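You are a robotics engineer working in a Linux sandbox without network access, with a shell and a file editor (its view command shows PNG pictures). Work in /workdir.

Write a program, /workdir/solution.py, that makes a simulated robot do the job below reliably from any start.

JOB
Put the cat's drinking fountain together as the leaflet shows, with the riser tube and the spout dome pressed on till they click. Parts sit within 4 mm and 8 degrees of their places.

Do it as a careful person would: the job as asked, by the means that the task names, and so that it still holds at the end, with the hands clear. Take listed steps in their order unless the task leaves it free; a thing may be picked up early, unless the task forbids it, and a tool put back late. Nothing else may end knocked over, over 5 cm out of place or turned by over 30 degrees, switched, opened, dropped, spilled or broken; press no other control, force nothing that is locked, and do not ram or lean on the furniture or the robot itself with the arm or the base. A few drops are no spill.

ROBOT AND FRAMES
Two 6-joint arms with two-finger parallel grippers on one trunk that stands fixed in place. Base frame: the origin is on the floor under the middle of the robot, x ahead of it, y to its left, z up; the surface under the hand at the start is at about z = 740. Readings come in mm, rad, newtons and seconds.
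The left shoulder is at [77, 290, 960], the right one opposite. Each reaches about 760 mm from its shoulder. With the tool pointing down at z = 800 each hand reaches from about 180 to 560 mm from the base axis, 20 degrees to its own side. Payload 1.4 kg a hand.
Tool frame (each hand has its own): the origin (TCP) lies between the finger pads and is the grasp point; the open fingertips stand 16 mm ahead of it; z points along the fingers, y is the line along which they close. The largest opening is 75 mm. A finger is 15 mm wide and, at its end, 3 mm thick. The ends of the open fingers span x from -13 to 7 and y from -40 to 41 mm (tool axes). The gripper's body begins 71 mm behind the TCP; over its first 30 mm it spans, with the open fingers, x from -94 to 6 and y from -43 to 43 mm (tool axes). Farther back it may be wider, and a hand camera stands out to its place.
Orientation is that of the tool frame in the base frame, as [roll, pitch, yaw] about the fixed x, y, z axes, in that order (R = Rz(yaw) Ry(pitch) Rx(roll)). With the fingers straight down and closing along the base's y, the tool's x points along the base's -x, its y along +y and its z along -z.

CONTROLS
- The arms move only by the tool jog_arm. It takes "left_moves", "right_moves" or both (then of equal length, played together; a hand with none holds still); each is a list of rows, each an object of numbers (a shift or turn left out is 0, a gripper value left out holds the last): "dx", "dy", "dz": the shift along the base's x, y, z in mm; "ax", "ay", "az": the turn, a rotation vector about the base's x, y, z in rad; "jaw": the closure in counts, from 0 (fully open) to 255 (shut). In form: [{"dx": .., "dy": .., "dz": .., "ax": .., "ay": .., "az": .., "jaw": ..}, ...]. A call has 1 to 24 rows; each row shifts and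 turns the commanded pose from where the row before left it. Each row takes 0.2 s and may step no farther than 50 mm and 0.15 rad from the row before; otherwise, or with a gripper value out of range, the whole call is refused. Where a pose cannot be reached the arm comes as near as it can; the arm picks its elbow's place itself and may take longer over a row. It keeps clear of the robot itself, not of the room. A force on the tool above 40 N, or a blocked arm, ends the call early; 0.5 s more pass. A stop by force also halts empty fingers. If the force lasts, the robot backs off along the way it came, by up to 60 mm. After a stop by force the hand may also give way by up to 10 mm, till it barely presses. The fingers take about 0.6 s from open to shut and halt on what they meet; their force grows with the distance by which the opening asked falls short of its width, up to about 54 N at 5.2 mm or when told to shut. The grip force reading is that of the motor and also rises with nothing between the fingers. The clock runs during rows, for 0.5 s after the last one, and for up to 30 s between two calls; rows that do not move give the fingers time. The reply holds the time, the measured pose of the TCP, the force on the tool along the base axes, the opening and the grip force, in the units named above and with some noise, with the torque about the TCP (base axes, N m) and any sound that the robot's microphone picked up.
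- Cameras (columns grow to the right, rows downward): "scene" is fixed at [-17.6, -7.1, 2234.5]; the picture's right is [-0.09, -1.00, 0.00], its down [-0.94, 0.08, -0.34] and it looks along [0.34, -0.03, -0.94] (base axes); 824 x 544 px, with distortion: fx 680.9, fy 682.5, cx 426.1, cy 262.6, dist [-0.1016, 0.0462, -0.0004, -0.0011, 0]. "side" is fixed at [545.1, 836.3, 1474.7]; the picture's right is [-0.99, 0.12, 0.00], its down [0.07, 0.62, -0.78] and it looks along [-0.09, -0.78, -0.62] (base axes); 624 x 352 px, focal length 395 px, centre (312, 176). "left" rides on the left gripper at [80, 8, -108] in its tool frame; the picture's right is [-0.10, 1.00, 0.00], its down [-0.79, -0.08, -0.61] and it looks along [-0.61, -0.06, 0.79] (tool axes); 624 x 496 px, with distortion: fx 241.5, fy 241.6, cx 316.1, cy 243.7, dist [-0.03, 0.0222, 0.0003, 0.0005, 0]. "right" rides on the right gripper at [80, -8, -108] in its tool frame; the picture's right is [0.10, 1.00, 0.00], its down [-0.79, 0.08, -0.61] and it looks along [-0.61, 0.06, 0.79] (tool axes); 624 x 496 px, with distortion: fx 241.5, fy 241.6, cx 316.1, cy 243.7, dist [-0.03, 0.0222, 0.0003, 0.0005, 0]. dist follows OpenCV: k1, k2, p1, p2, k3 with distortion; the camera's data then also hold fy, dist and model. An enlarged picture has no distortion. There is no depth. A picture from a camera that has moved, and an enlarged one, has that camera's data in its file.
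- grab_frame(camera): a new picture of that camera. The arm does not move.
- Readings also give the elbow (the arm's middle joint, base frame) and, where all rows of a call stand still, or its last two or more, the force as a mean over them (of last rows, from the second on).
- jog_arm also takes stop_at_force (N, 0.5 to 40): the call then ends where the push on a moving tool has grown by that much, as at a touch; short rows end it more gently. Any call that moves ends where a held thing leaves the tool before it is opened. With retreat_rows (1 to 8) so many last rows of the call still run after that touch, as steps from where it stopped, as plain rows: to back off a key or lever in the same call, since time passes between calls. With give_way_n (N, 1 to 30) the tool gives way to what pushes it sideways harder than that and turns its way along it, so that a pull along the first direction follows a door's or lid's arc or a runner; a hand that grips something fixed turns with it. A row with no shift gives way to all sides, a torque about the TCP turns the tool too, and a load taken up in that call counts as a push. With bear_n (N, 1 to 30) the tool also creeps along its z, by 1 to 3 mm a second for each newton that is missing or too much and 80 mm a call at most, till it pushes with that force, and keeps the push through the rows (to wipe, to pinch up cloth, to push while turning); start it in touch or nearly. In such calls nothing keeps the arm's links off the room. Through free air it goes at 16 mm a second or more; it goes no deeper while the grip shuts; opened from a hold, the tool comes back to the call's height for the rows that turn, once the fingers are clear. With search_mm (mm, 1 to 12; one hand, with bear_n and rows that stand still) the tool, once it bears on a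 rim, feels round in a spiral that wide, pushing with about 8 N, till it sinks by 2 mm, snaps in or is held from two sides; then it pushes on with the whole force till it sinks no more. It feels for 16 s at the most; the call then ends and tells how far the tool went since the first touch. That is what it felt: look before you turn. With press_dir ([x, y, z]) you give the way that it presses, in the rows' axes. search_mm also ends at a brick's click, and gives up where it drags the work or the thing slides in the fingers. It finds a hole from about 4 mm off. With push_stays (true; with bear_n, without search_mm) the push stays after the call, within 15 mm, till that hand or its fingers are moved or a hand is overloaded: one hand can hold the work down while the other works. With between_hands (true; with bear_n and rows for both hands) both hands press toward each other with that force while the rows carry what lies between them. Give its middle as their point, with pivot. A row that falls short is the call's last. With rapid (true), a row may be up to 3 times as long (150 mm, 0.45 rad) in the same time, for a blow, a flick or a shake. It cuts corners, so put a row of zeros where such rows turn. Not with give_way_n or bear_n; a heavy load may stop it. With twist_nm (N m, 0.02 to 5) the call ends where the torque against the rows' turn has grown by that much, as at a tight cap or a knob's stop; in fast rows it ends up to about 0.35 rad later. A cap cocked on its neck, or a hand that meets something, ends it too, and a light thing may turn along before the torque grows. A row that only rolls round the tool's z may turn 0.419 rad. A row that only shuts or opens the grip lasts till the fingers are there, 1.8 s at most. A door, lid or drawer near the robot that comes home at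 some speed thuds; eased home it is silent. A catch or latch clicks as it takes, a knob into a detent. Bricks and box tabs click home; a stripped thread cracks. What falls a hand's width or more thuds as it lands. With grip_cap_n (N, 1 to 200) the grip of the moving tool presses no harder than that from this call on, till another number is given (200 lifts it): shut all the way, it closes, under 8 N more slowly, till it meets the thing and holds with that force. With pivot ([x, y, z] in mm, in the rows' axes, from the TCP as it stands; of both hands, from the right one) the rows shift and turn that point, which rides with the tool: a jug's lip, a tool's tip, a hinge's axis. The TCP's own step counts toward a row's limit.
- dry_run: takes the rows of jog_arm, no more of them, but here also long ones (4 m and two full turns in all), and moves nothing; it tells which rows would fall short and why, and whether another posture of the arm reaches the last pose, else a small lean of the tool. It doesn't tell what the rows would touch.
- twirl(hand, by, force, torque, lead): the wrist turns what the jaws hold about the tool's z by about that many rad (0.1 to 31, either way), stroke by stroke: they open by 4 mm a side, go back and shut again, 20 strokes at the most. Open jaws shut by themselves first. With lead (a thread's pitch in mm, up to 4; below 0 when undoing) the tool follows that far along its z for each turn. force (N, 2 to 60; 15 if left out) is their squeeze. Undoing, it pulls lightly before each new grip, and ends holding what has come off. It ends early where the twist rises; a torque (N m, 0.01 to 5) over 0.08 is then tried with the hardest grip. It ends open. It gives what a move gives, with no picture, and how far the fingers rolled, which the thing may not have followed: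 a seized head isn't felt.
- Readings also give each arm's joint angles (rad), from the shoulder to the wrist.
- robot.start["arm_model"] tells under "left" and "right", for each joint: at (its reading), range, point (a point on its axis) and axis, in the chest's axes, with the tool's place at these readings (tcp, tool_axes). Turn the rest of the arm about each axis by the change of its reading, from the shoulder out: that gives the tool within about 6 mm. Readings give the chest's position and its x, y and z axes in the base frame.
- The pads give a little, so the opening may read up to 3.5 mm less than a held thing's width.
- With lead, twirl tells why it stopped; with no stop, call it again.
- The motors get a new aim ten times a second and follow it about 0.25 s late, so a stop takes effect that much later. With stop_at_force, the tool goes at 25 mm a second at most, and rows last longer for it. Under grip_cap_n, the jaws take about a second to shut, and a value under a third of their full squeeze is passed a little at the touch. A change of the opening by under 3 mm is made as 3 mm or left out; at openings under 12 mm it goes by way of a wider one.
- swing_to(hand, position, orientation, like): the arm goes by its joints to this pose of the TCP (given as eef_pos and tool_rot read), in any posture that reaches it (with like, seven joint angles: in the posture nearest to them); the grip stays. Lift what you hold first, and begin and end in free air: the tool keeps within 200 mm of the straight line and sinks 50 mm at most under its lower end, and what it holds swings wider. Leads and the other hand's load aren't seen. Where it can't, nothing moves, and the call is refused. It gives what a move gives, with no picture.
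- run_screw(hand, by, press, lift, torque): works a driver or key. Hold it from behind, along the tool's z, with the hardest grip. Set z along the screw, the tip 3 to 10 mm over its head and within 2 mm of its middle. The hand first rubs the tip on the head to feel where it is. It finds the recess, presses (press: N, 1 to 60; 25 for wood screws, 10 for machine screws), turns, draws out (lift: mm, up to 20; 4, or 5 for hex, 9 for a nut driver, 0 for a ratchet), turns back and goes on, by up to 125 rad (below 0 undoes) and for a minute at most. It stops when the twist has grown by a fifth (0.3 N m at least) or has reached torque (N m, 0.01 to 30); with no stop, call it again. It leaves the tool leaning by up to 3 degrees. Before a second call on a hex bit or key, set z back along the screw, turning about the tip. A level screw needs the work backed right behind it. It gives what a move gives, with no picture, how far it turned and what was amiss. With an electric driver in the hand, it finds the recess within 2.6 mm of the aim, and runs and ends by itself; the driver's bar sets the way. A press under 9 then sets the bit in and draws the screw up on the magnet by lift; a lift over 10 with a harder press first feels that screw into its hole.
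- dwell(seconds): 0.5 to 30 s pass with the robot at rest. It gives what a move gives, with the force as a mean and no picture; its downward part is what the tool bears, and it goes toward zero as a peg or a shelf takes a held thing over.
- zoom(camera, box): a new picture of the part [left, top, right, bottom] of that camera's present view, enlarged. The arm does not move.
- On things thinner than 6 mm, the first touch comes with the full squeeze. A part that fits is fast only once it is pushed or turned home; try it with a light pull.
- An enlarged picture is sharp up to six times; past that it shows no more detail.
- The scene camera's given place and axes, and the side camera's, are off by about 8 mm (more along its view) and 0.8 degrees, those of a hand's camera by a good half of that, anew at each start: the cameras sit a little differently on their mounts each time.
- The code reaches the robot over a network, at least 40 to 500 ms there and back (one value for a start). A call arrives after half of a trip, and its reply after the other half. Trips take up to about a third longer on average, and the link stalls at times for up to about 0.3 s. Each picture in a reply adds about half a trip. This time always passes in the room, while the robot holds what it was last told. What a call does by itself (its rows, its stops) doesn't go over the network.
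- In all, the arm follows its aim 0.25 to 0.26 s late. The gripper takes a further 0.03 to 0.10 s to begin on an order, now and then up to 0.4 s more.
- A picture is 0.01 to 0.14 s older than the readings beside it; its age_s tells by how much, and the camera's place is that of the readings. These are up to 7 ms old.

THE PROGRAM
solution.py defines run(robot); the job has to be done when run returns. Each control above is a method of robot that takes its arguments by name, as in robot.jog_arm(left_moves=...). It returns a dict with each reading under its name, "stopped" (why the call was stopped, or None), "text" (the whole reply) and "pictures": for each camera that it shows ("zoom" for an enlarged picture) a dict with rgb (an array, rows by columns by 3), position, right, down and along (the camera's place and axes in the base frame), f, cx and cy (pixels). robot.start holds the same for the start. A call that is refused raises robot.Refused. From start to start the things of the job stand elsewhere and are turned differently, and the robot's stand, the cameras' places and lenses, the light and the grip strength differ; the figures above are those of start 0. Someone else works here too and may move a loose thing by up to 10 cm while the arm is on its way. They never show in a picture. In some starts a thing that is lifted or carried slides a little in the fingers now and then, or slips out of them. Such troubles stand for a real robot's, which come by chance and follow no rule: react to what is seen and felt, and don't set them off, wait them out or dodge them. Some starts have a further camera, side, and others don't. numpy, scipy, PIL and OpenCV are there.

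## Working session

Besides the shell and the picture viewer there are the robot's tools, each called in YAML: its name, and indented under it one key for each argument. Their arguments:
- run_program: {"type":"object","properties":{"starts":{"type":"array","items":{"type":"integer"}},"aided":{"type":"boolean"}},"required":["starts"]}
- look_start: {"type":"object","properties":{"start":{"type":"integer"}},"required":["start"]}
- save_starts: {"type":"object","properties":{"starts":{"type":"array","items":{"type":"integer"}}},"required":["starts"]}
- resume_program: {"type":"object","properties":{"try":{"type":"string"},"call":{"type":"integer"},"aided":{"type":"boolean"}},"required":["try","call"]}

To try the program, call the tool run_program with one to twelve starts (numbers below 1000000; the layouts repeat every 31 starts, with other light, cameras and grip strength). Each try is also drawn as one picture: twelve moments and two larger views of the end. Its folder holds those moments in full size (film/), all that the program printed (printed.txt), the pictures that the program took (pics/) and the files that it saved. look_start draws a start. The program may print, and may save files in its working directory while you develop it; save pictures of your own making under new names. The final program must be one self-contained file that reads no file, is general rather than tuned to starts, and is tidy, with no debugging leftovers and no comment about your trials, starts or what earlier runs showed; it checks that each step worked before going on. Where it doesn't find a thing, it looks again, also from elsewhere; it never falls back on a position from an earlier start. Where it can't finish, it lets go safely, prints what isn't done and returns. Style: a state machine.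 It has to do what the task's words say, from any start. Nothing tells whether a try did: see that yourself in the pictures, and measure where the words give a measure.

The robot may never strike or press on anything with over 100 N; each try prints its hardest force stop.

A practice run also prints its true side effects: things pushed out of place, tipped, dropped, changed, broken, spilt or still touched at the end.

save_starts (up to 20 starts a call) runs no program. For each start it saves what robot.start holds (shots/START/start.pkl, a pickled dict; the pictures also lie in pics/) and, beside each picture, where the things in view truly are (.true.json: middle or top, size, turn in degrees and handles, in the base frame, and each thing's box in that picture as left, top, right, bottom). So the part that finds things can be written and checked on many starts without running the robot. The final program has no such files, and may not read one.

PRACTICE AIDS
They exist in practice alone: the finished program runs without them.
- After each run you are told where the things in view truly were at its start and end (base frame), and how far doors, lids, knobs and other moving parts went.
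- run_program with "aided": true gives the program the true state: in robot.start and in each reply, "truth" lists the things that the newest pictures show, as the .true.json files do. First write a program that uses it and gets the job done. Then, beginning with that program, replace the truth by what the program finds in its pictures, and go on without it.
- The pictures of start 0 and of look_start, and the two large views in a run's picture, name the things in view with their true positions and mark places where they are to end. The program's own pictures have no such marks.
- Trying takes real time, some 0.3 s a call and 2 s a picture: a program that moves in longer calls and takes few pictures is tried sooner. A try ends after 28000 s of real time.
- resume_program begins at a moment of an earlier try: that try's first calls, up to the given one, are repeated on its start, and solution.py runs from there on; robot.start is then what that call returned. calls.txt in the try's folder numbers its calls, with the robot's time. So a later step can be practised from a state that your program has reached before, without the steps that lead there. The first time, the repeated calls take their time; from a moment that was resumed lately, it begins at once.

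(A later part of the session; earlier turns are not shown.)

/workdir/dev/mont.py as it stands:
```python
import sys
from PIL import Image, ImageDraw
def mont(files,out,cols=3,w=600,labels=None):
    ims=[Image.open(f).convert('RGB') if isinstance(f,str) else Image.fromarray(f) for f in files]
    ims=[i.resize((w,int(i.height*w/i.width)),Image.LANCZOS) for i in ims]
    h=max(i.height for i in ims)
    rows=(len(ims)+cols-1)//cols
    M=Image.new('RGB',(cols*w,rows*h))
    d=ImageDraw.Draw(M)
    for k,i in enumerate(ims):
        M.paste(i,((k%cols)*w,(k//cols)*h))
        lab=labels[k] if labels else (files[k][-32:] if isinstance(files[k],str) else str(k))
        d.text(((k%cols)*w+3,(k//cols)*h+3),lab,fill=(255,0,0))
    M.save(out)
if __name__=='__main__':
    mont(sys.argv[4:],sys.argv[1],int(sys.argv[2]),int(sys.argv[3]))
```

```bash
cd /workdir/dev; cat dbg.py p1_geom.py p2_shape.py p3_parts.py
```

```text
import os,pickle,glob,json
from PIL import Image
D=os.path.dirname(os.path.abspath(__file__))
for _f in sorted(glob.glob(D+'/p[0-9]*.py')): exec(compile(open(_f).read(),_f,'exec'))
import sys; sys.path.insert(0,D)
from mont import mont
np.set_printoptions(precision=2,suppress=True,linewidth=170)
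SHORT={'fountain tank':'tank','fountain pump':'pump','foam block':'foam','pump cover':'cover','filter deck':'deck','carbon filter':'filter','drinking plate':'plate','riser tube':'riser','spout dome':'dome','drying stand':'stand','leaflet':'leaflet'}
def tpose(t): return flat(t['centre'][0],t['centre'][1],t['foot_top_z'][0],rad(t['yaw']))
def overlay(view,items,screen=None,img=None,k=1):
    im=view.rgb.copy() if img is None else img
    if k!=1: im=cv2.resize(im,None,fx=k,fy=k,interpolation=cv2.INTER_CUBIC)
    for n,(sh,T) in enumerate(items):
        sc=[apply(o[1],o[0].faces) for m,o in enumerate(items) if m!=n]+([screen] if screen is not None else [])
        e=Edges(view,sh,T,np.concatenate(sc) if sc else None,5000)
        for u in (e.place(T)[0]+0.5)*k-0.5: cv2.circle(im,tuple(np.round(u*16).astype(int)),14,[(255,0,255),(255,0,0),(0,255,0),(0,255,255)][n%4],-1,cv2.LINE_AA,4)
    return im
def rectify(view,T,z,hx,hy,k=5,at=(0,0),grid=10):
    X,Y=np.meshgrid(np.arange(-hx,hx,1/k)+at[0],-np.arange(-hy,hy,1/k)+at[1])
    u=view.project(apply(T,np.dstack([X,Y,np.full(X.shape,z)]))).astype(np.float32)
    im=cv2.remap(view.rgb,u[...,0],u[...,1],cv2.INTER_CUBIC)
    for gx in range(-200,201,grid):
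        for gy in range(-200,201,grid):
            c=(int((gx-at[0]+hx)*k),int((hy-gy+at[1])*k));cv2.circle(im,c,2 if gx==0 or gy==0 else 1,(255,0,0),-1)
    return im
import collections
import copy
import itertools

import cv2
import numpy as np
from scipy.spatial import ConvexHull
from scipy.spatial.transform import Rotation

# ---------------------------------------------------------------- poses (4 x 4 matrices, mm)


def turn(axis, angle):
    """The pose that turns by angle (rad) about the axis 'x', 'y' or 'z'."""
    pose = np.eye(4)
    i, j = {'x': (1, 2), 'y': (2, 0), 'z': (0, 1)}[axis]
    pose[i, i] = pose[j, j] = np.cos(angle)
    pose[j, i] = np.sin(angle)
    pose[i, j] = -np.sin(angle)
    return pose


def shift(x=0.0, y=0.0, z=0.0):
    pose = np.eye(4)
    pose[:3, 3] = x, y, z
    return pose


def flat(x, y, z, yaw):
    return shift(x, y, z) @ turn('z', yaw)


def inv(pose):
    out = np.eye(4)
    out[:3, :3] = pose[:3, :3].T
    out[:3, 3] = -pose[:3, :3].T @ pose[:3, 3]
    return out


def apply(pose, points):
    return np.asarray(points, float) @ pose[:3, :3].T + pose[:3, 3]


def nudge(pose, step):
    """Shifts a pose by step[:3] and turns it about its own origin by step[3:], in outer axes."""
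    out = pose.copy()
    out[:3, :3] = cv2.Rodrigues(np.asarray(step[3:], float))[0] @ pose[:3, :3]
    out[:3, 3] += step[:3]
    return out


def between(start, end):
    """The step that nudges start to end."""
    spin = Rotation.from_matrix(end[:3, :3] @ start[:3, :3].T).as_rotvec()
    return np.r_[end[:3, 3] - start[:3, 3], spin]


def yaw_of(pose):
    return np.arctan2(pose[1, 0] - pose[0, 1], pose[0, 0] + pose[1, 1])


def lean_of(pose):
    return np.arccos(np.clip(pose[2, 2], -1, 1))


def wrap(angle, period=2 * np.pi):
    return (angle + period / 2) % period - period / 2


def norm(vectors, axis=-1):
    return np.linalg.norm(vectors, axis=axis)


rad = np.radians
deg = np.degrees

# ---------------------------------------------------------------- shapes


def loft(rings, at=(0, 0), arc=3, caps=(True, True)):
    """Triangles through rounded rectangles (half x, half y, corner radius, z), given from the
    bottom round the outside to the top; caps says which ends are closed."""
    loops = []
    for half_x, half_y, radius, z in rings:
        loop = []
        for k, (sx, sy) in enumerate(((1, 1), (-1, 1), (-1, -1), (1, -1))):
            for a in (k + np.linspace(0, 1, arc)) * np.pi / 2:
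                loop.append((at[0] + sx * (half_x - radius) + radius * np.cos(a),
                             at[1] + sy * (half_y - radius) + radius * np.sin(a), z))
        loops.append(np.array(loop))
    if caps[0]:
        loops.insert(0, np.tile([*at, rings[0][3]], (4 * arc, 1)))
    if caps[1]:
        loops.append(np.tile([*at, rings[-1][3]], (4 * arc, 1)))
    return skin(loops)


def skin(loops):
    faces = []
    for low, high in zip(loops, loops[1:]):
        low_next, high_next = np.roll(low, -1, 0), np.roll(high, -1, 0)
        faces += [np.stack([low, low_next, high_next], 1), np.stack([low, high_next, high], 1)]
    faces = np.concatenate(faces)
    return faces[norm(np.cross(faces[:, 1] - faces[:, 0], faces[:, 2] - faces[:, 0])) > 1e-6]


def ridge(half_x, half_y, low, high, at=(0, 0)):
    return loft([(half_x, half_y, 0, low), (half_x, half_y, 0, high)], at, 1, (False, True))


def soft_block(half_x, half_y, high, radius):
    rings = []
    for a in rad([-90, -45, -0.01, 0.01, 45, 90]):
        inset = radius * (1 - np.cos(a))
        z = (high - radius if a > 0 else radius) + radius * np.sin(a)
        rings.append((half_x - inset, half_y - inset, radius - inset, z))
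    return loft(rings)


def lathe(profile, at=(0, 0), caps=(False, False), arc=7):
    return loft([(r, r, r, z) for r, z in profile], at, arc, caps)


def ring_mark(radius, z, at=(0, 0)):
    """A dark disc on a top face."""
    a = np.linspace(0, 2 * np.pi, 24, endpoint=False)
    return np.c_[at[0] + radius * np.cos(a), at[1] + radius * np.sin(a), np.full(24, z)], -1


def box_mark(half_x, half_y, z, at=(0, 0)):
    """A dark rectangle on a top face."""
    signs = np.array([(1, 1), (-1, 1), (-1, -1), (1, -1)])
    return np.c_[signs * (half_x, half_y) + at, np.full(4, z)], -1


def wall_mark(x, half_x, y, low, high, shade):
    """A light (shade 1) or dark (-1) rectangle on a wall that faces -y."""
    return np.array([(x - half_x, y, low), (x + half_x, y, low),
                     (x + half_x, y, high), (x - half_x, y, high)], float), shade


class Shape:
    """A rigid body: its triangles, and points along every line that may show as an edge.
    tint is the mix of red, green and blue in which it stands out from its background."""

    def __init__(self, solids, marks=(), tint=(0, 0, 1), step=3.0):
        self.faces = np.concatenate(solids)
        self.corners = np.unique(self.faces.reshape(-1, 3).round(2), axis=0)
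        lines = []
        for solid in solids:
            normals = np.cross(solid[:, 1] - solid[:, 0], solid[:, 2] - solid[:, 0])
            normals /= norm(normals)[:, None]
            waiting = {}
            for face, normal in zip(solid.round(4) + 0.0, normals):
                for k in range(3):
                    a, b = face[k], face[k - 2]
                    other = waiting.pop((*b, *a), None)
                    if other is None:
                        waiting[(*a, *b)] = normal
                    elif other @ normal < 0.9995 and np.cross(normal, other) @ (b - a) > 0:
                        sharp = other @ normal < 0.77 and abs(normal[2] - other[2]) > 0.3
                        lines.append((a, b, normal, other, sharp * np.sign(normal[2] - other[2])))
        for mark, shade in marks:
            normal = np.cross(mark[1] - mark[0], mark[2] - mark[1])
            normal /= norm(normal)
            lines += [(a, b, normal, normal, shade) for a, b in zip(mark, np.roll(mark, -1, 0))]
        rows = []
        for a, b, first, second, shade in lines:
            length = norm(b - a)
            count = max(1, int(round(length / step)))
            for k in range(count):
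                rows.append(np.r_[a + (b - a) * (k + 0.5) / count, (b - a) / length, first, second,
                                  shade, length / count])
        rows = np.array(rows)
        self.points, self.along, self.first, self.second = np.split(rows[:, :12], 4, 1)
        self.shade, self.length = rows[:, 12], rows[:, 13]
        self.tint = np.tile(np.float32(tint), (len(rows), 1))

    def squashed(self, scale):
        """A copy of a block that is scaled along its axes."""
        block = copy.copy(self)
        block.faces, block.corners, block.points = self.faces * scale, self.corners * scale, self.points * scale
        return block

    def edges_seen(self, eye):
        """Indices of the edge points that show from eye, which of them are outline, and on which
        side (1 left, -1 right) the body or its lighter face lies."""
        first = np.einsum('ij,ij->i', self.first, eye - self.points) > 0
        second = np.einsum('ij,ij->i', self.second, eye - self.points) > 0
        index = np.flatnonzero((first != second) | ((self.shade != 0) & first))
        index = index[~hidden(self.faces, eye, self.points[index], 0.25)]
        outline = first[index] != second[index]
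        return index, outline, np.where(outline, np.where(first[index], 1, -1), self.shade[index])


def hidden(faces, eye, points, slack):
    """Which of the points lie more than slack behind one of the triangles, as seen from eye."""
    faces = faces - eye
    normals = np.cross(faces[:, 1] - faces[:, 0], faces[:, 2] - faces[:, 0])
    offsets = np.einsum('ij,ij->i', normals, faces[:, 0])
    front = offsets < 0
    faces, planes = faces[front], normals[front] / offsets[front, None]
    rays = points - eye
    rays = (rays * (1 - slack / norm(rays))[:, None]).astype(np.float32)
    hit = rays @ planes.T.astype(np.float32) > 1
    for k in range(3):
        hit &= rays @ np.cross(faces[:, k], faces[:, k - 2]).T.astype(np.float32) <= 0
    return hit.any(1)


# ---------------------------------------------------------------- the parts
# Each frame has its origin in the middle of the underside; +y points to the riser's side.

TABLE = 740.0
AXIS_Y = 36.0
GREY, DARK, BLUE = (0, 0, 1), (-0.7, -0.3, 0), (-0.7, 0, 0.7)


def tray(half_x, half_y, radius, low, high, wall, floor, closed=True):
    return loft([(half_x, half_y, radius, low), (half_x, half_y, radius, high),
                 (half_x - wall, half_y - wall, radius - wall, high),
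                 (half_x - wall, half_y - wall, radius - wall, floor)], arc=5, caps=(closed, True))


def collar(radius, low, high):
    return lathe([(radius, low), (radius, high), (8.8, high), (8.8, low)], (0, AXIS_Y))


def make_shapes():
    wall = [(2.9, 0), (1.45, 0.39), (0.39, 1.45), (0, 2.9)]
    wall += [(1.5 - 1.5 * np.cos(a), 83.5 + 1.5 * np.sin(a)) for a in np.linspace(0, np.pi, 7)] + [(3, 4)]
    tank = [loft([(85 - inset, 75 - inset, 7.8 - inset, z) for inset, z in wall], arc=5)]
    tank += [ridge(1.4, 34.7, 4, 12.2, (s * 24.2, 14.75)) for s in (-1, 1)]
    tank += [ridge(24, 1.4, 4, 12.2, (0, y)) for y in (-18.6, 7.8, 48.1)]
    tank += [ridge(4, 2.6, 4, 53.8, (s * 79, t * 50)) for s in (-1, 1) for t in (-1, 1)]
    deck = [tray(80.5, 70.5, 5, 0, 9, 3, 3), collar(14, 3, 24)]
    deck += [ridge(37.2, 1.3, 3, 8.3, (0, -28 + s * 25.2)) for s in (-1, 1)]
    deck += [ridge(1.3, 15.1, 3, 8.3, (s * 47.2, -28)) for s in (-1, 1)]
    dome = lathe([(12.3, 0), (12.3, 16), (25, 16.01), (25, 24.8), (16, 31.5), (6, 34)], caps=(True, True), arc=9)
    board = loft([(210, 1, 0, z) for z in np.linspace(0, 300, 16)], arc=1)
    return {
        'tank': Shape(tank),
        'pump': Shape([soft_block(22, 18, 34, 1.7), lathe([(5, 34), (5, 43.6), (4, 46)], (0, 8), (False, True))],
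                      [wall_mark(k * 5.05, 1.3, -18, 10, 27, 1) for k in range(-3, 4)], DARK, 2.0),
        'foam': Shape([soft_block(22, 11, 30, 1.5)], (), (0.3, 0.6, -0.7), 2.0),
        'cover': Shape([loft([(29, 38, 1.2, 0), (29, 38, 1.2, 40)])], [ring_mark(8.75, 40, (0, 21.25))],
                       (-0.7, 0.7, 0.2), 2.0),
        'riser': Shape([lathe([(5.3, 0), (8, 0), (8, 85), (5.3, 85), (5.3, 0.01)])], (), BLUE, 2.0),
        'deck': Shape(deck),
        'filter': Shape([soft_block(45, 23, 18, 1.0)],
                        [box_mark(12.5, 17.9, 18.5, (k * 28, 0)) for k in (-1, 0, 1)], GREY, 2.0),
        'plate': Shape([tray(85, 75, 8, 6, 16, 3, 9, False), collar(16, 9, 27)],
                       [box_mark(1.5, 15, 9.2, (k * 8.75, -40)) for k in range(-4, 5)]),
        'dome': Shape([dome], [ring_mark(3.5, 34)], BLUE, 2.0),
        'stand': Shape([soft_block(65, 25, 8, 1.2), lathe([(7.6, 8), (7.6, 18)], (40, 0), (False, True))],
                       (), (-0.3, 0, 0.7)),
        'leaflet': Shape([apply(shift(0, -95.5) @ turn('x', rad(-28)), board)], (), GREY, 6.0),
    }


SHAPES = make_shapes()

# The leaflet's steps, each with its part's place in the tank's frame.
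PLACES = {'pump': shift(0, 28, 4), 'foam': shift(0, -5.5, 4), 'cover': shift(0, 14.75, 4),
          'riser': shift(0, AXIS_Y, 38), 'deck': shift(0, 0, 54), 'filter': shift(0, -28, 57),
          'plate': shift(0, 0, 79), 'dome': shift(0, AXIS_Y, 108)}

# ---------------------------------------------------------------- the hand
# Cross-sections of a finger in the tool's frame: z, x from, x to, y from, y to.
FINGER = np.array([(-62, -92, 7.7, 2.5, 24), (-54, -80, 7.7, 2.2, 22.6), (-40, -56, 7, 1.4, 17.8),
                   (-20, -37.2, 7.4, 1.1, 8.3), (0, -19.3, 5.2, 0, 5.4), (10, -11.2, 6, 0, 3.3),
                   (16, -5.6, 5, 0, 2.6)])
TIP = 16.0
WIDEST = 75.0


def finger_solids(opening, fat=0.0):
    solids = []
    for side in (1, -1):
        loops = []
        for z, x0, x1, y0, y1 in FINGER:
            x0, x1, y0, y1 = x0 - fat, x1 + fat, y0 + opening / 2 - fat, y1 + opening / 2 + fat
            loop = np.array([(x1, y0, z), (x1, y1, z), (x0, y1 - 0.1 * (y1 - y0), z), (x0, y0, z)])
            loops.append(((loop + (0, 0, fat)) * (1, side, 1))[::side])
        solids.append(skin([np.tile(loops[0].mean(0), (4, 1)), *loops, np.tile(loops[-1].mean(0), (4, 1))]))
    return solids


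HAND_BODY = loft([(53, 70, 0, -100), (53, 70, 0, -57)], (-43, 0), 1)
HAND_WRIST = loft([(45, 45, 0, -250), (45, 45, 0, -100)], (-44, 0), 1)
HAND_CAMERA = loft([(55, 24, 0, -145), (55, 24, 0, -100)], (58, 0), 1)
LINK = loft([(45, 42, 0, -50), (45, 42, 0, 290)], arc=1)
TRUNK = loft([(140, 400, 0, 850), (140, 400, 0, 930)], arc=1)


def hand_faces(opening):
    return np.concatenate([*finger_solids(opening, 0.9), HAND_BODY, HAND_WRIST, HAND_CAMERA])
```

```bash
cd /workdir/dev; cat p4_fit.py p5_arm.py
```

```text
# ---------------------------------------------------------------- fitting shapes to pictures

EDGE_BIAS = 0.03  # mm: the error of a shape's edges that no number of points averages out


class View:
    """A picture without distortion, and the pose of its camera."""

    def __init__(self, picture, pose=None):
        self.rgb = np.ascontiguousarray(picture['rgb'])
        self.focal = float(picture['f'])
        self.centre = np.array([picture['cx'], picture['cy']], float) - 0.5
        self.size = np.array(self.rgb.shape[1::-1])
        if picture.get('dist') is not None:
            lens = np.array([[self.focal, 0, self.centre[0]],
                             [0, picture.get('fy', self.focal), self.centre[1]], [0, 0, 1]])
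            ideal = lens.copy()
            ideal[1, 1] = self.focal
            self.rgb = cv2.undistort(self.rgb, lens, np.array(picture['dist'], float), None, ideal)
        self.pose = camera_pose(picture) if pose is None else pose
        self.levels = [cv2.GaussianBlur(self.rgb.astype(np.float32), (0, 0), 0.6)]
        self.maps = {}

    @property
    def eye(self):
        return self.pose[:3, 3]

    def level(self, k):
        while len(self.levels) <= k:
            self.levels.append(cv2.pyrDown(self.levels[-1]))
        return self.levels[k]

    def project(self, points):
        seen = apply(inv(self.pose), points)
        return seen[..., :2] / np.maximum(seen[..., 2:], 1.0) * self.focal + self.centre

    def on_level(self, pixels, z):
        """Where the rays through these pixels meet the level plane at height z."""
        pixels = np.asarray(pixels, float)
        rays = np.concatenate([(pixels - self.centre) / self.focal, np.ones_like(pixels[..., :1])], -1)
        rays = rays @ self.pose[:3, :3].T
        return self.eye + rays * (z - self.eye[2]) / np.minimum(rays[..., 2:], -1e-3)

    def contains(self, pixels, margin=3):
        return ((pixels > margin) & (pixels < self.size - 1 - margin)).all(-1)

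    def sample(self, pixels, level=0):
        pixels = (pixels / 2 ** level).astype(np.float32)
        return cv2.remap(self.level(level), pixels[..., 0], pixels[..., 1], cv2.INTER_LINEAR,
                         borderMode=cv2.BORDER_REPLICATE)


def camera_pose(picture):
    pose = shift(*picture['position'])
    axes = np.array([picture['right'], picture['down'], picture['along']], float).T
    pose[:3, :3] = Rotation.from_matrix(axes).as_matrix()
    return pose


class Edges:
    """The edge points of a shape that show in a view, with the triangles of screen in the way."""

    def __init__(self, view, shape, pose, screen=None, most=700):
        index, outline, side = shape.edges_seen(apply(inv(pose), view.eye))
        world = apply(pose, shape.points[index])
        keep = view.contains(view.project(world))
        if screen is not None:
            keep[keep] = ~hidden(screen, view.eye, world[keep], 0.6)
        self.share = shape.length[index[keep]].sum() / max(shape.length[index].sum(), 1e-6)
        keep = np.flatnonzero(keep)
        if len(keep) > most:
            keep = keep[np.linspace(0, len(keep) - 1, most).astype(int)]
        self.view, self.index, self.outline = view, index[keep], outline[keep]
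        self.points = shape.points[self.index]
        self.along = shape.along[self.index] * -side[keep, None]
        self.tint = np.where(self.outline[:, None], shape.tint[self.index], np.float32(1 / 3))
        self.weight = np.minimum(shape.length[self.index] / 2.5, 1)

    def place(self, pose):
        """Pixels of the points, and the unit normals of their edges, toward the lighter side."""
        pixels = self.view.project(apply(pose, self.points))
        ahead = self.view.project(apply(pose, self.points + 0.1 * self.along)) - pixels
        ahead /= np.maximum(norm(ahead), 1e-9)[:, None]
        return pixels, np.c_[-ahead[:, 1], ahead[:, 0]]

    def contrast(self, pixels, normals, level, reach):
        """The colour step across each edge, at offsets of -reach to reach pixels of that level."""
        across = np.arange(-reach - 1, reach + 2)[None, :, None] * normals[:, None] * 2 ** level
        along = np.c_[normals[:, 1], -normals[:, 0]][:, None] * 1.5 * 2 ** level
        line = sum(self.view.sample(pixels[:, None] + across + k * along, level) for k in (-1, 0, 1))
        change = line[:, 2:] - line[:, :-2]
        expected = np.einsum('ijk,ik->ij', change, self.tint)
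        return np.maximum(expected, 0.2 * norm(change)) / (line.mean((1, 2))[:, None] + 90)

    def slopes(self, pose, normals):
        """How far each edge moves along its normal (pixels) with a nudge of the pose."""
        world = apply(pose, self.points)
        seen = apply(inv(self.view.pose), world)
        grad = np.c_[normals, -np.einsum('ij,ij->i', normals, seen[:, :2]) / seen[:, 2]]
        grad = (grad * (self.view.focal / seen[:, 2:])) @ self.view.pose[:3, :3].T
        return np.c_[grad, np.cross(world - pose[:3, 3], grad)]

    def nearest(self, pose, level, width):
        """For each point: its edge's normal, the offset (pixels) to the picture's edges nearby,
        and how much that offset can be trusted."""
        pixels, normals = self.place(pose)
        reach = int(np.ceil(2.5 * width)) + 1
        step = self.contrast(pixels, normals, level, reach)
        before, here, after = step[:, :-2], step[:, 1:-1], step[:, 2:]
        peak = (here >= before) & (here > after)
        offset = np.arange(1 - reach, reach) + 0.5 * (before - after) / np.minimum(before + after - 2 * here, -1e-6)
        pull = peak * salience(here) * np.exp(-0.5 * (np.clip(offset, -99, 99) / width) ** 2)
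        total = pull.sum(1)
        mean = (pull * offset * peak).sum(1) / np.maximum(total, 1e-9)
        return normals, mean * 2 ** level, total / (total + 0.25) * self.weight

    def match(self, pose, level=0):
        """The share of the edges that the picture shows right where they should be."""
        if len(self.index) < 8:
            return 0.0
        step = self.contrast(*self.place(pose), level, 4)
        near = step[:, 3:6].max(1)
        crest = near >= np.maximum(step[:, 2], step[:, 6])
        return float(np.average(salience(near) * crest, weights=self.weight))


def salience(step):
    return step ** 2 / (step ** 2 + 0.1 ** 2)


class Fit:
    """A fitted pose, how well it matches, how much of the shape showed, and its information matrix."""

    def __init__(self, pose, match=0.0, share=0.0, info=np.zeros((6, 6))):
        self.pose, self.match, self.share, self.info = pose, match, share, info
        self.is_good = match >= 0.4 and share >= 0.12


def spread(mm, degrees):
    """A covariance of a pose from standard deviations, one or three for shift and for turn."""
    return np.diag(np.r_[np.broadcast_to(mm, 3), np.broadcast_to(rad(degrees), 3)] ** 2)


def refine(view, shape, pose, cov, screen=None, prior=None, coarse=2):
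    """Moves pose until the shape's edges lie on the picture's, held to the prior by cov."""
    prior = pose if prior is None else prior
    scale = view.focal / norm(apply(pose, shape.corners.mean(0)) - view.eye)
    stiff = np.linalg.inv(cov)
    seen_from = None
    for level, width in [(k, 1.6) for k in range(coarse, -1, -1)] + [(0, 0.9)]:
        eye = apply(inv(pose), view.eye)
        if seen_from is None or norm(eye - seen_from) > 0.01 * norm(eye):
            edges, seen_from = Edges(view, shape, pose, screen, 600), eye
        if len(edges.index) < 8:
            return Fit(pose)
        for _ in range(6):
            normals, offset, trust = edges.nearest(pose, level, width)
            slopes = edges.slopes(pose, normals)
            trust = trust / ((2.0 * width * 2 ** level) ** 2 + (EDGE_BIAS * scale) ** 2 * trust.sum())
            info = slopes.T @ (slopes * trust[:, None])
            step = np.linalg.solve(info + stiff, slopes.T @ (trust * offset) - stiff @ between(prior, pose))
            pose = nudge(pose, 1.3 * step)
            if np.abs(slopes @ step).max() < 0.1 * 2 ** level:
                break
    return Fit(pose, max(edges.match(pose, k) for k in range(1 + (scale > 5))), edges.share, info)


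def slide(view, shape, pose, reach, screen=None, count=1):
    """The best poses (score, pose) found by sliding the shape across the picture by up to reach mm."""
    edges = Edges(view, shape, pose, screen, 250)
    if len(edges.index) < 8:
        return []
    scale = view.focal / apply(inv(view.pose) @ pose, edges.points.mean(0))[2]
    pixels, normals = edges.place(pose)
    size = np.ptp(pixels, axis=0).max()
    level = int(np.clip(np.ceil(np.log2(max(min(reach * scale / 25, size / 40), size / 150))), 0, 4))
    span = int(np.clip(reach * scale / 2 ** level, 2, MAP_BORDER - 2))
    bins = np.round(np.arctan2(normals[:, 1], normals[:, 0]) / np.pi * 8).astype(int) % 16
    cells = np.round(pixels / 2 ** level).astype(int) + MAP_BORDER
    score = np.zeros((2 * span + 1, 2 * span + 1), np.float32)
    for (u, v), k, tint, weight in zip(cells, bins, edges.tint.tolist(), edges.weight):
        score += weight * edge_maps(view, level, tuple(tint))[k, v - span:v + span + 1, u - span:u + span + 1]
    score /= edges.weight.sum()
    crests = np.argwhere(score >= cv2.dilate(score, np.ones((5, 5))))
    crests = crests[np.argsort(-score[tuple(crests.T)])[:count]]
    moves = (crests[:, ::-1] - span) * 2 ** level / scale @ view.pose[:3, :2].T
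    return [(float(score[v, u]), shift(*move) @ pose) for (v, u), move in zip(crests, moves)]


def locate(view, shape, prior, cov, screen=None):
    """The best fit of a shape that is expected at prior, give or take cov."""
    stiff = np.linalg.inv(cov)
    reach = 3 * np.sqrt(np.linalg.eigvalsh(cov[:3, :3])[-1])
    fits = [refine(view, shape, prior, cov, screen, prior, coarse) for coarse in (1, 2)]
    if reach > 4:
        found = slide(view, shape, prior, reach, screen, 3)
        fits += [refine(view, shape, pose, cov, screen, prior) for score, pose in found
                 if score > 0.75 * found[0][0]]

    def merit(fit):
        off = between(prior, fit.pose)
        return fit.match - 0.002 * (off @ stiff @ off)

    return max(fits, key=merit)


MAP_BORDER = 80


def edge_maps(view, level, tint):
    """For sixteen directions, how clearly the picture rises in that tint at or beside each pixel."""
    if (level, tint) not in view.maps:
        image = view.level(level)
        mixed = image @ np.float32(tint)
        gx, gy = cv2.Sobel(mixed, -1, 1, 0, scale=0.25), cv2.Sobel(mixed, -1, 0, 1, scale=0.25)
        steep = np.hypot(gx, gy) + 1e-6
        clear = salience(0.7 * steep / (cv2.blur(image.mean(2), (5, 5)) + 30))
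        maps = []
        for a in np.arange(16) * np.pi / 8:
            lined = np.maximum((np.float32(np.cos(a)) * gx + np.float32(np.sin(a)) * gy) / steep, 0) ** 8
            maps.append(np.pad(cv2.GaussianBlur(clear * lined, (0, 0), 0.7), MAP_BORDER))
        view.maps[level, tint] = np.array(maps)
    return view.maps[level, tint]


# ---------------------------------------------------------------- the arms

UPPER, FORE, FORE_BEND, WRIST = 264.0, np.hypot(60, 245), np.arctan2(60, 245), 74.0
WRIST_TO_TCP = np.array([44.0, 0.0, 166.3])
JOINT_LOW = np.array([-2.0, -1.53, FORE_BEND + 0.12, -1.53, -1.53, -2.055])
JOINT_HIGH = np.array([2.0, 2.05, 3.05, 1.53, 1.53, 2.055])
JOINT_PLAY = np.array([0.0045, 0.015, 0.0075, 0.009, 0.0105, 0.007])
JOINT_PACE = np.array([0.07, 0.07, 0.08, 0.08, 0.1, 0.12])
JOINT_STIFFNESS = np.array([70.0, 70.0, 70.0, 14.0, 14.0, 12.0]) * 1000


def forward(root, q):
    fore, hand = q[1] + q[2] - FORE_BEND, q[1] + q[2] + q[3]
    out = 20 + UPPER * np.sin(q[1]) + FORE * np.sin(fore) + WRIST * np.sin(hand)
    up = UPPER * np.cos(q[1]) + FORE * np.cos(fore) + WRIST * np.cos(hand)
    return (flat(*root, q[0]) @ shift(out, 0, up) @ turn('y', hand) @ turn('x', q[4]) @ turn('z', q[5])
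            @ shift(*WRIST_TO_TCP))


def inverse(root, poses):
    """Joint angles for any array of tool poses; an arm that falls short is given as straight."""
    axes = poses[..., :3, :3]
    wrist = poses[..., :3, 3] - axes @ WRIST_TO_TCP - root
    swing = np.arctan2(wrist[..., 1], wrist[..., 0])
    c, s = np.cos(swing)[..., None], np.sin(swing)[..., None]
    ahead, aside = c * axes[..., 0, :] + s * axes[..., 1, :], c * axes[..., 1, :] - s * axes[..., 0, :]
    hand = np.arctan2(ahead[..., 2], axes[..., 2, 2]) % (2 * np.pi)
    out = np.hypot(wrist[..., 0], wrist[..., 1]) - 20 - WRIST * np.sin(hand)
    up = wrist[..., 2] - WRIST * np.cos(hand)
    bend = np.arccos(np.clip((out ** 2 + up ** 2 - UPPER ** 2 - FORE ** 2) / (2 * UPPER * FORE), -1, 1))
    upper = np.arctan2(out, up) - np.arctan2(FORE * np.sin(bend), UPPER + FORE * np.cos(bend))
    return np.stack([swing, upper, bend + FORE_BEND, hand - upper - bend - FORE_BEND,
                     -np.arcsin(np.clip(aside[..., 2], -1, 1)), np.arctan2(aside[..., 0], aside[..., 1])], -1)


def joint_room(q):
    """How far (rad) the nearest joint is from its end; a nearly straight elbow counts as one."""
    return np.minimum(np.minimum(q - JOINT_LOW, JOINT_HIGH - q).min(-1), (q[..., 2] - FORE_BEND - 0.3) / 2)


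def pointing(yaw, tilt=0.0):
    """The tool pointing down with its body toward yaw, the fingers swung that way by tilt."""
    return turn('z', yaw) @ turn('y', np.pi - tilt)


class Arm:
    """One arm. Poses given to it and by it are true ones: the readings put right by the error
    that the hand camera has shown. Commands make up for the play that friction gives each joint."""

    def __init__(self, robot, side):
        self.robot, self.side = robot, side
        self.sign = 1 if side == 'left' else -1
        self.root = np.array(robot.start['arm_model'][side]['point'][0], float) * (1, 1, 0)
        self.root += robot.start['chest position']
        self.error = np.zeros(6)
        self.sag = np.zeros(6)
        self.travel = np.zeros(6)
        self.q, self.snapped, self.aim_is_sure = None, False, True
        self.load = (0.0, np.zeros(3))
        self.note(robot.start)
        self.aim = self.read
        self.mount = inv(self.read) @ camera_pose(robot.start['pictures'][side])

    def note(self, reply):
        read = shift(*reply[self.side + '_eef_pos'])
        read[:3, :3] = Rotation.from_euler('xyz', reply[self.side + '_tool_rot']).as_matrix()
        self.set_reading(read)
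        self.opening = reply[self.side + '_opening']
        self.force = np.array(reply[self.side + '_wrist_force'])
        self.reply = reply
        self.snapped |= any(sound in reply.get('text', '') for sound in ('snap', 'click'))

    def set_reading(self, read):
        q = inverse(self.root, read)
        if self.q is not None:
            self.travel += np.abs(q - self.q)
        self.read, self.q = read, q

    def error_axes(self, swing):
        return np.kron(np.eye(2), turn('z', swing)[:3, :3])

    def true_pose(self, q):
        return nudge(forward(self.root, q), self.error_axes(q[0]) @ self.error)

    @property
    def pose(self):
        return nudge(self.read, self.error_axes(self.q[0]) @ self.error)

    def faces(self):
        """Triangles that roughly cover the arm."""
        upper = flat(*self.root, self.q[0]) @ shift(20) @ turn('y', self.q[1])
        fore = upper @ shift(0, 0, UPPER) @ turn('y', self.q[2] - FORE_BEND)
        return np.concatenate([apply(upper, LINK), apply(fore, LINK), apply(self.pose, hand_faces(self.opening))])

    def joints(self, poses):
        """The joint readings at which the tool truly stands at these poses."""
        wrist = poses[..., :3, 3] - poses[..., :3, :3] @ WRIST_TO_TCP - self.root
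        swing = np.arctan2(wrist[..., 1], wrist[..., 0])
        around = Rotation.from_rotvec(swing.reshape(-1, 1) * (0, 0, 1)).as_matrix().reshape(*swing.shape, 3, 3)
        undo = cv2.Rodrigues(-self.error[3:])[0]
        read = poses.copy()
        read[..., :3, :3] = around @ undo @ np.swapaxes(around, -1, -2) @ poses[..., :3, :3]
        read[..., :3, 3] -= around @ self.error[:3]
        return inverse(self.root, read)

    def send(self, aims, jaw=None, rest=0, **options):
        """Commands these poses, a row or more each. Returns why the arm stopped early, if it did."""
        rows, last = [], self.aim
        for aim in aims:
            step = between(last, aim)
            count = int(max(norm(step[:3]) / 48, norm(step[3:]) / 0.145)) + 1
            rows += [dict(zip(('dx', 'dy', 'dz', 'ax', 'ay', 'az'), (step / count).tolist()))] * count
            last = aim
        rows += [{'dx': 0.0}] * max(rest, not rows)
        if jaw is not None:
            rows[0] = dict(rows[0], jaw=int(round(np.clip(255 * (1 - jaw / WIDEST), 0, 255))))
        for first in range(0, len(rows), 24):
            self.note(self.robot.jog_arm(**{self.side + '_moves': rows[first:first + 24]}, **options))
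            if self.reply['stopped']:
                self.aim, self.aim_is_sure = self.read, False
                return self.reply['stopped']
        self.aim = last
        return None

    def command(self, path, **options):
        """Commands these joint angles, with the lead that the sag and the load call for."""
        path = [np.clip(q + self.bias(q), JOINT_LOW - 0.004, JOINT_HIGH + 0.004) for q in path]
        return self.send([forward(self.root, q) for q in path], **options)

    def bias(self, q):
        weight, point = self.load
        return self.sag + (self.lead_for((0, 0, weight), point, q) if weight else 0)

    def renew_aim(self):
        """After a stop the commanded pose is known only roughly: this sets it anew, in free air."""
        aim = forward(self.root, self.q + self.bias(self.q))
        try:
            self.note(self.robot.swing_to(hand=self.side, position=aim[:3, 3].tolist(),
                                          orientation=Rotation.from_matrix(aim[:3, :3]).as_euler('xyz').tolist(),
                                          like=list(self.reply[self.side + '_joint angles'])))
        except self.robot.Refused:
            return
        self.aim, self.aim_is_sure = aim, not self.reply['stopped']

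    def follow(self, path, free=True, **options):
        """Moves through joint readings, one a row. In free air it learns how far the joints sag."""
        commands, last, way, before = [], self.q, np.zeros(6), self.q
        for q in path:
            moving = np.abs(q - last) > 0.002
            way = np.where(moving, np.sign(q - last), way)
            last = np.where(moving, q, last)
            commands.append(q + way * JOINT_PLAY)
        stopped = self.command(commands, **options)
        if free and not stopped and self.aim_is_sure:
            lag = inverse(self.root, self.aim) - self.q - way * JOINT_PLAY - self.bias(self.q)
            if np.abs(lag).max() > 0.09:
                self.aim, self.aim_is_sure = self.read, False
                return 'the arm fell short'
            self.sag += 0.45 * (np.abs(self.q - before) > 0.012) * np.clip(lag, -0.02, 0.02)
        return stopped

    def line(self, target, pace, start=None):
        """Joint readings along the straight way to a true pose, gently begun and ended."""
        start = self.pose if start is None else start
        step = between(start, target)
        count = int(max(norm(step[:3]) / pace, norm(step[3:]) / (0.004 * pace)) * 1.25) + 1
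        return self.joints(np.array([nudge(start, step * k) for k in eased(count)]))

    def move(self, target, pace=12.0, **options):
        return self.follow(self.line(target, pace), **options)

    def relax(self, **options):
        """Takes all push off the joints, so that the hand stays where it is."""
        return self.command([self.q], **options)

    def slopes(self, point, q):
        """How a point (tool's frame) answers to each joint."""
        places = [apply(forward(self.root, q + step), point) for step in np.eye(7, 6) * 1e-4]
        return (np.array(places[:6]) - places[6]).T / 1e-4

    def miss(self, target, point=(0, 0, 0)):
        return between(self.pose @ shift(*point), target @ shift(*point))

    def lead_for(self, force, point, q):
        """How far the commands must lead the joints for that force (N) at a point of the tool."""
        return self.slopes(point, q).T @ force / JOINT_STIFFNESS

    def trace(self, stops, pace):
        """Goes through several poses, on a way where it may meet something."""
        lines = [self.line(stop, pace, start) for start, stop in zip([self.pose, *stops], stops)]
        return self.follow(np.concatenate(lines), free=False)

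    def wriggle(self, target, angle):
        """Bears down toward a pose while it turns to and fro about the upright, ever wider."""
        turns = [angle * (k + 4) / 26 * np.sin(0.7 * k) for k in range(23)] + [0]
        return self.follow(self.joints(np.array([nudge(target, np.r_[np.zeros(5), a]) for a in turns])), free=False)

    def press(self, point):
        """Presses straight down with a point of the tool, ever harder, till something snaps or the
        command leads by as much as the robot allows."""
        for force in range(4, 33, 2):
            lead = self.lead_for((0, 0, -force), point, self.q)
            if lead[1] > 0.175 or self.command([self.q + lead], rest=2) or self.snapped:
                break
        return self.command([self.q + lead * k for k in (0.6, 0.3, 0.1)])


def eased(count):
    """Fractions of a way, one a row, that start and end slowly."""
    speed = np.minimum(np.minimum(np.arange(1, count + 1), np.arange(count, 0, -1)), 2.5)
    return np.cumsum(speed) / speed.sum()
```

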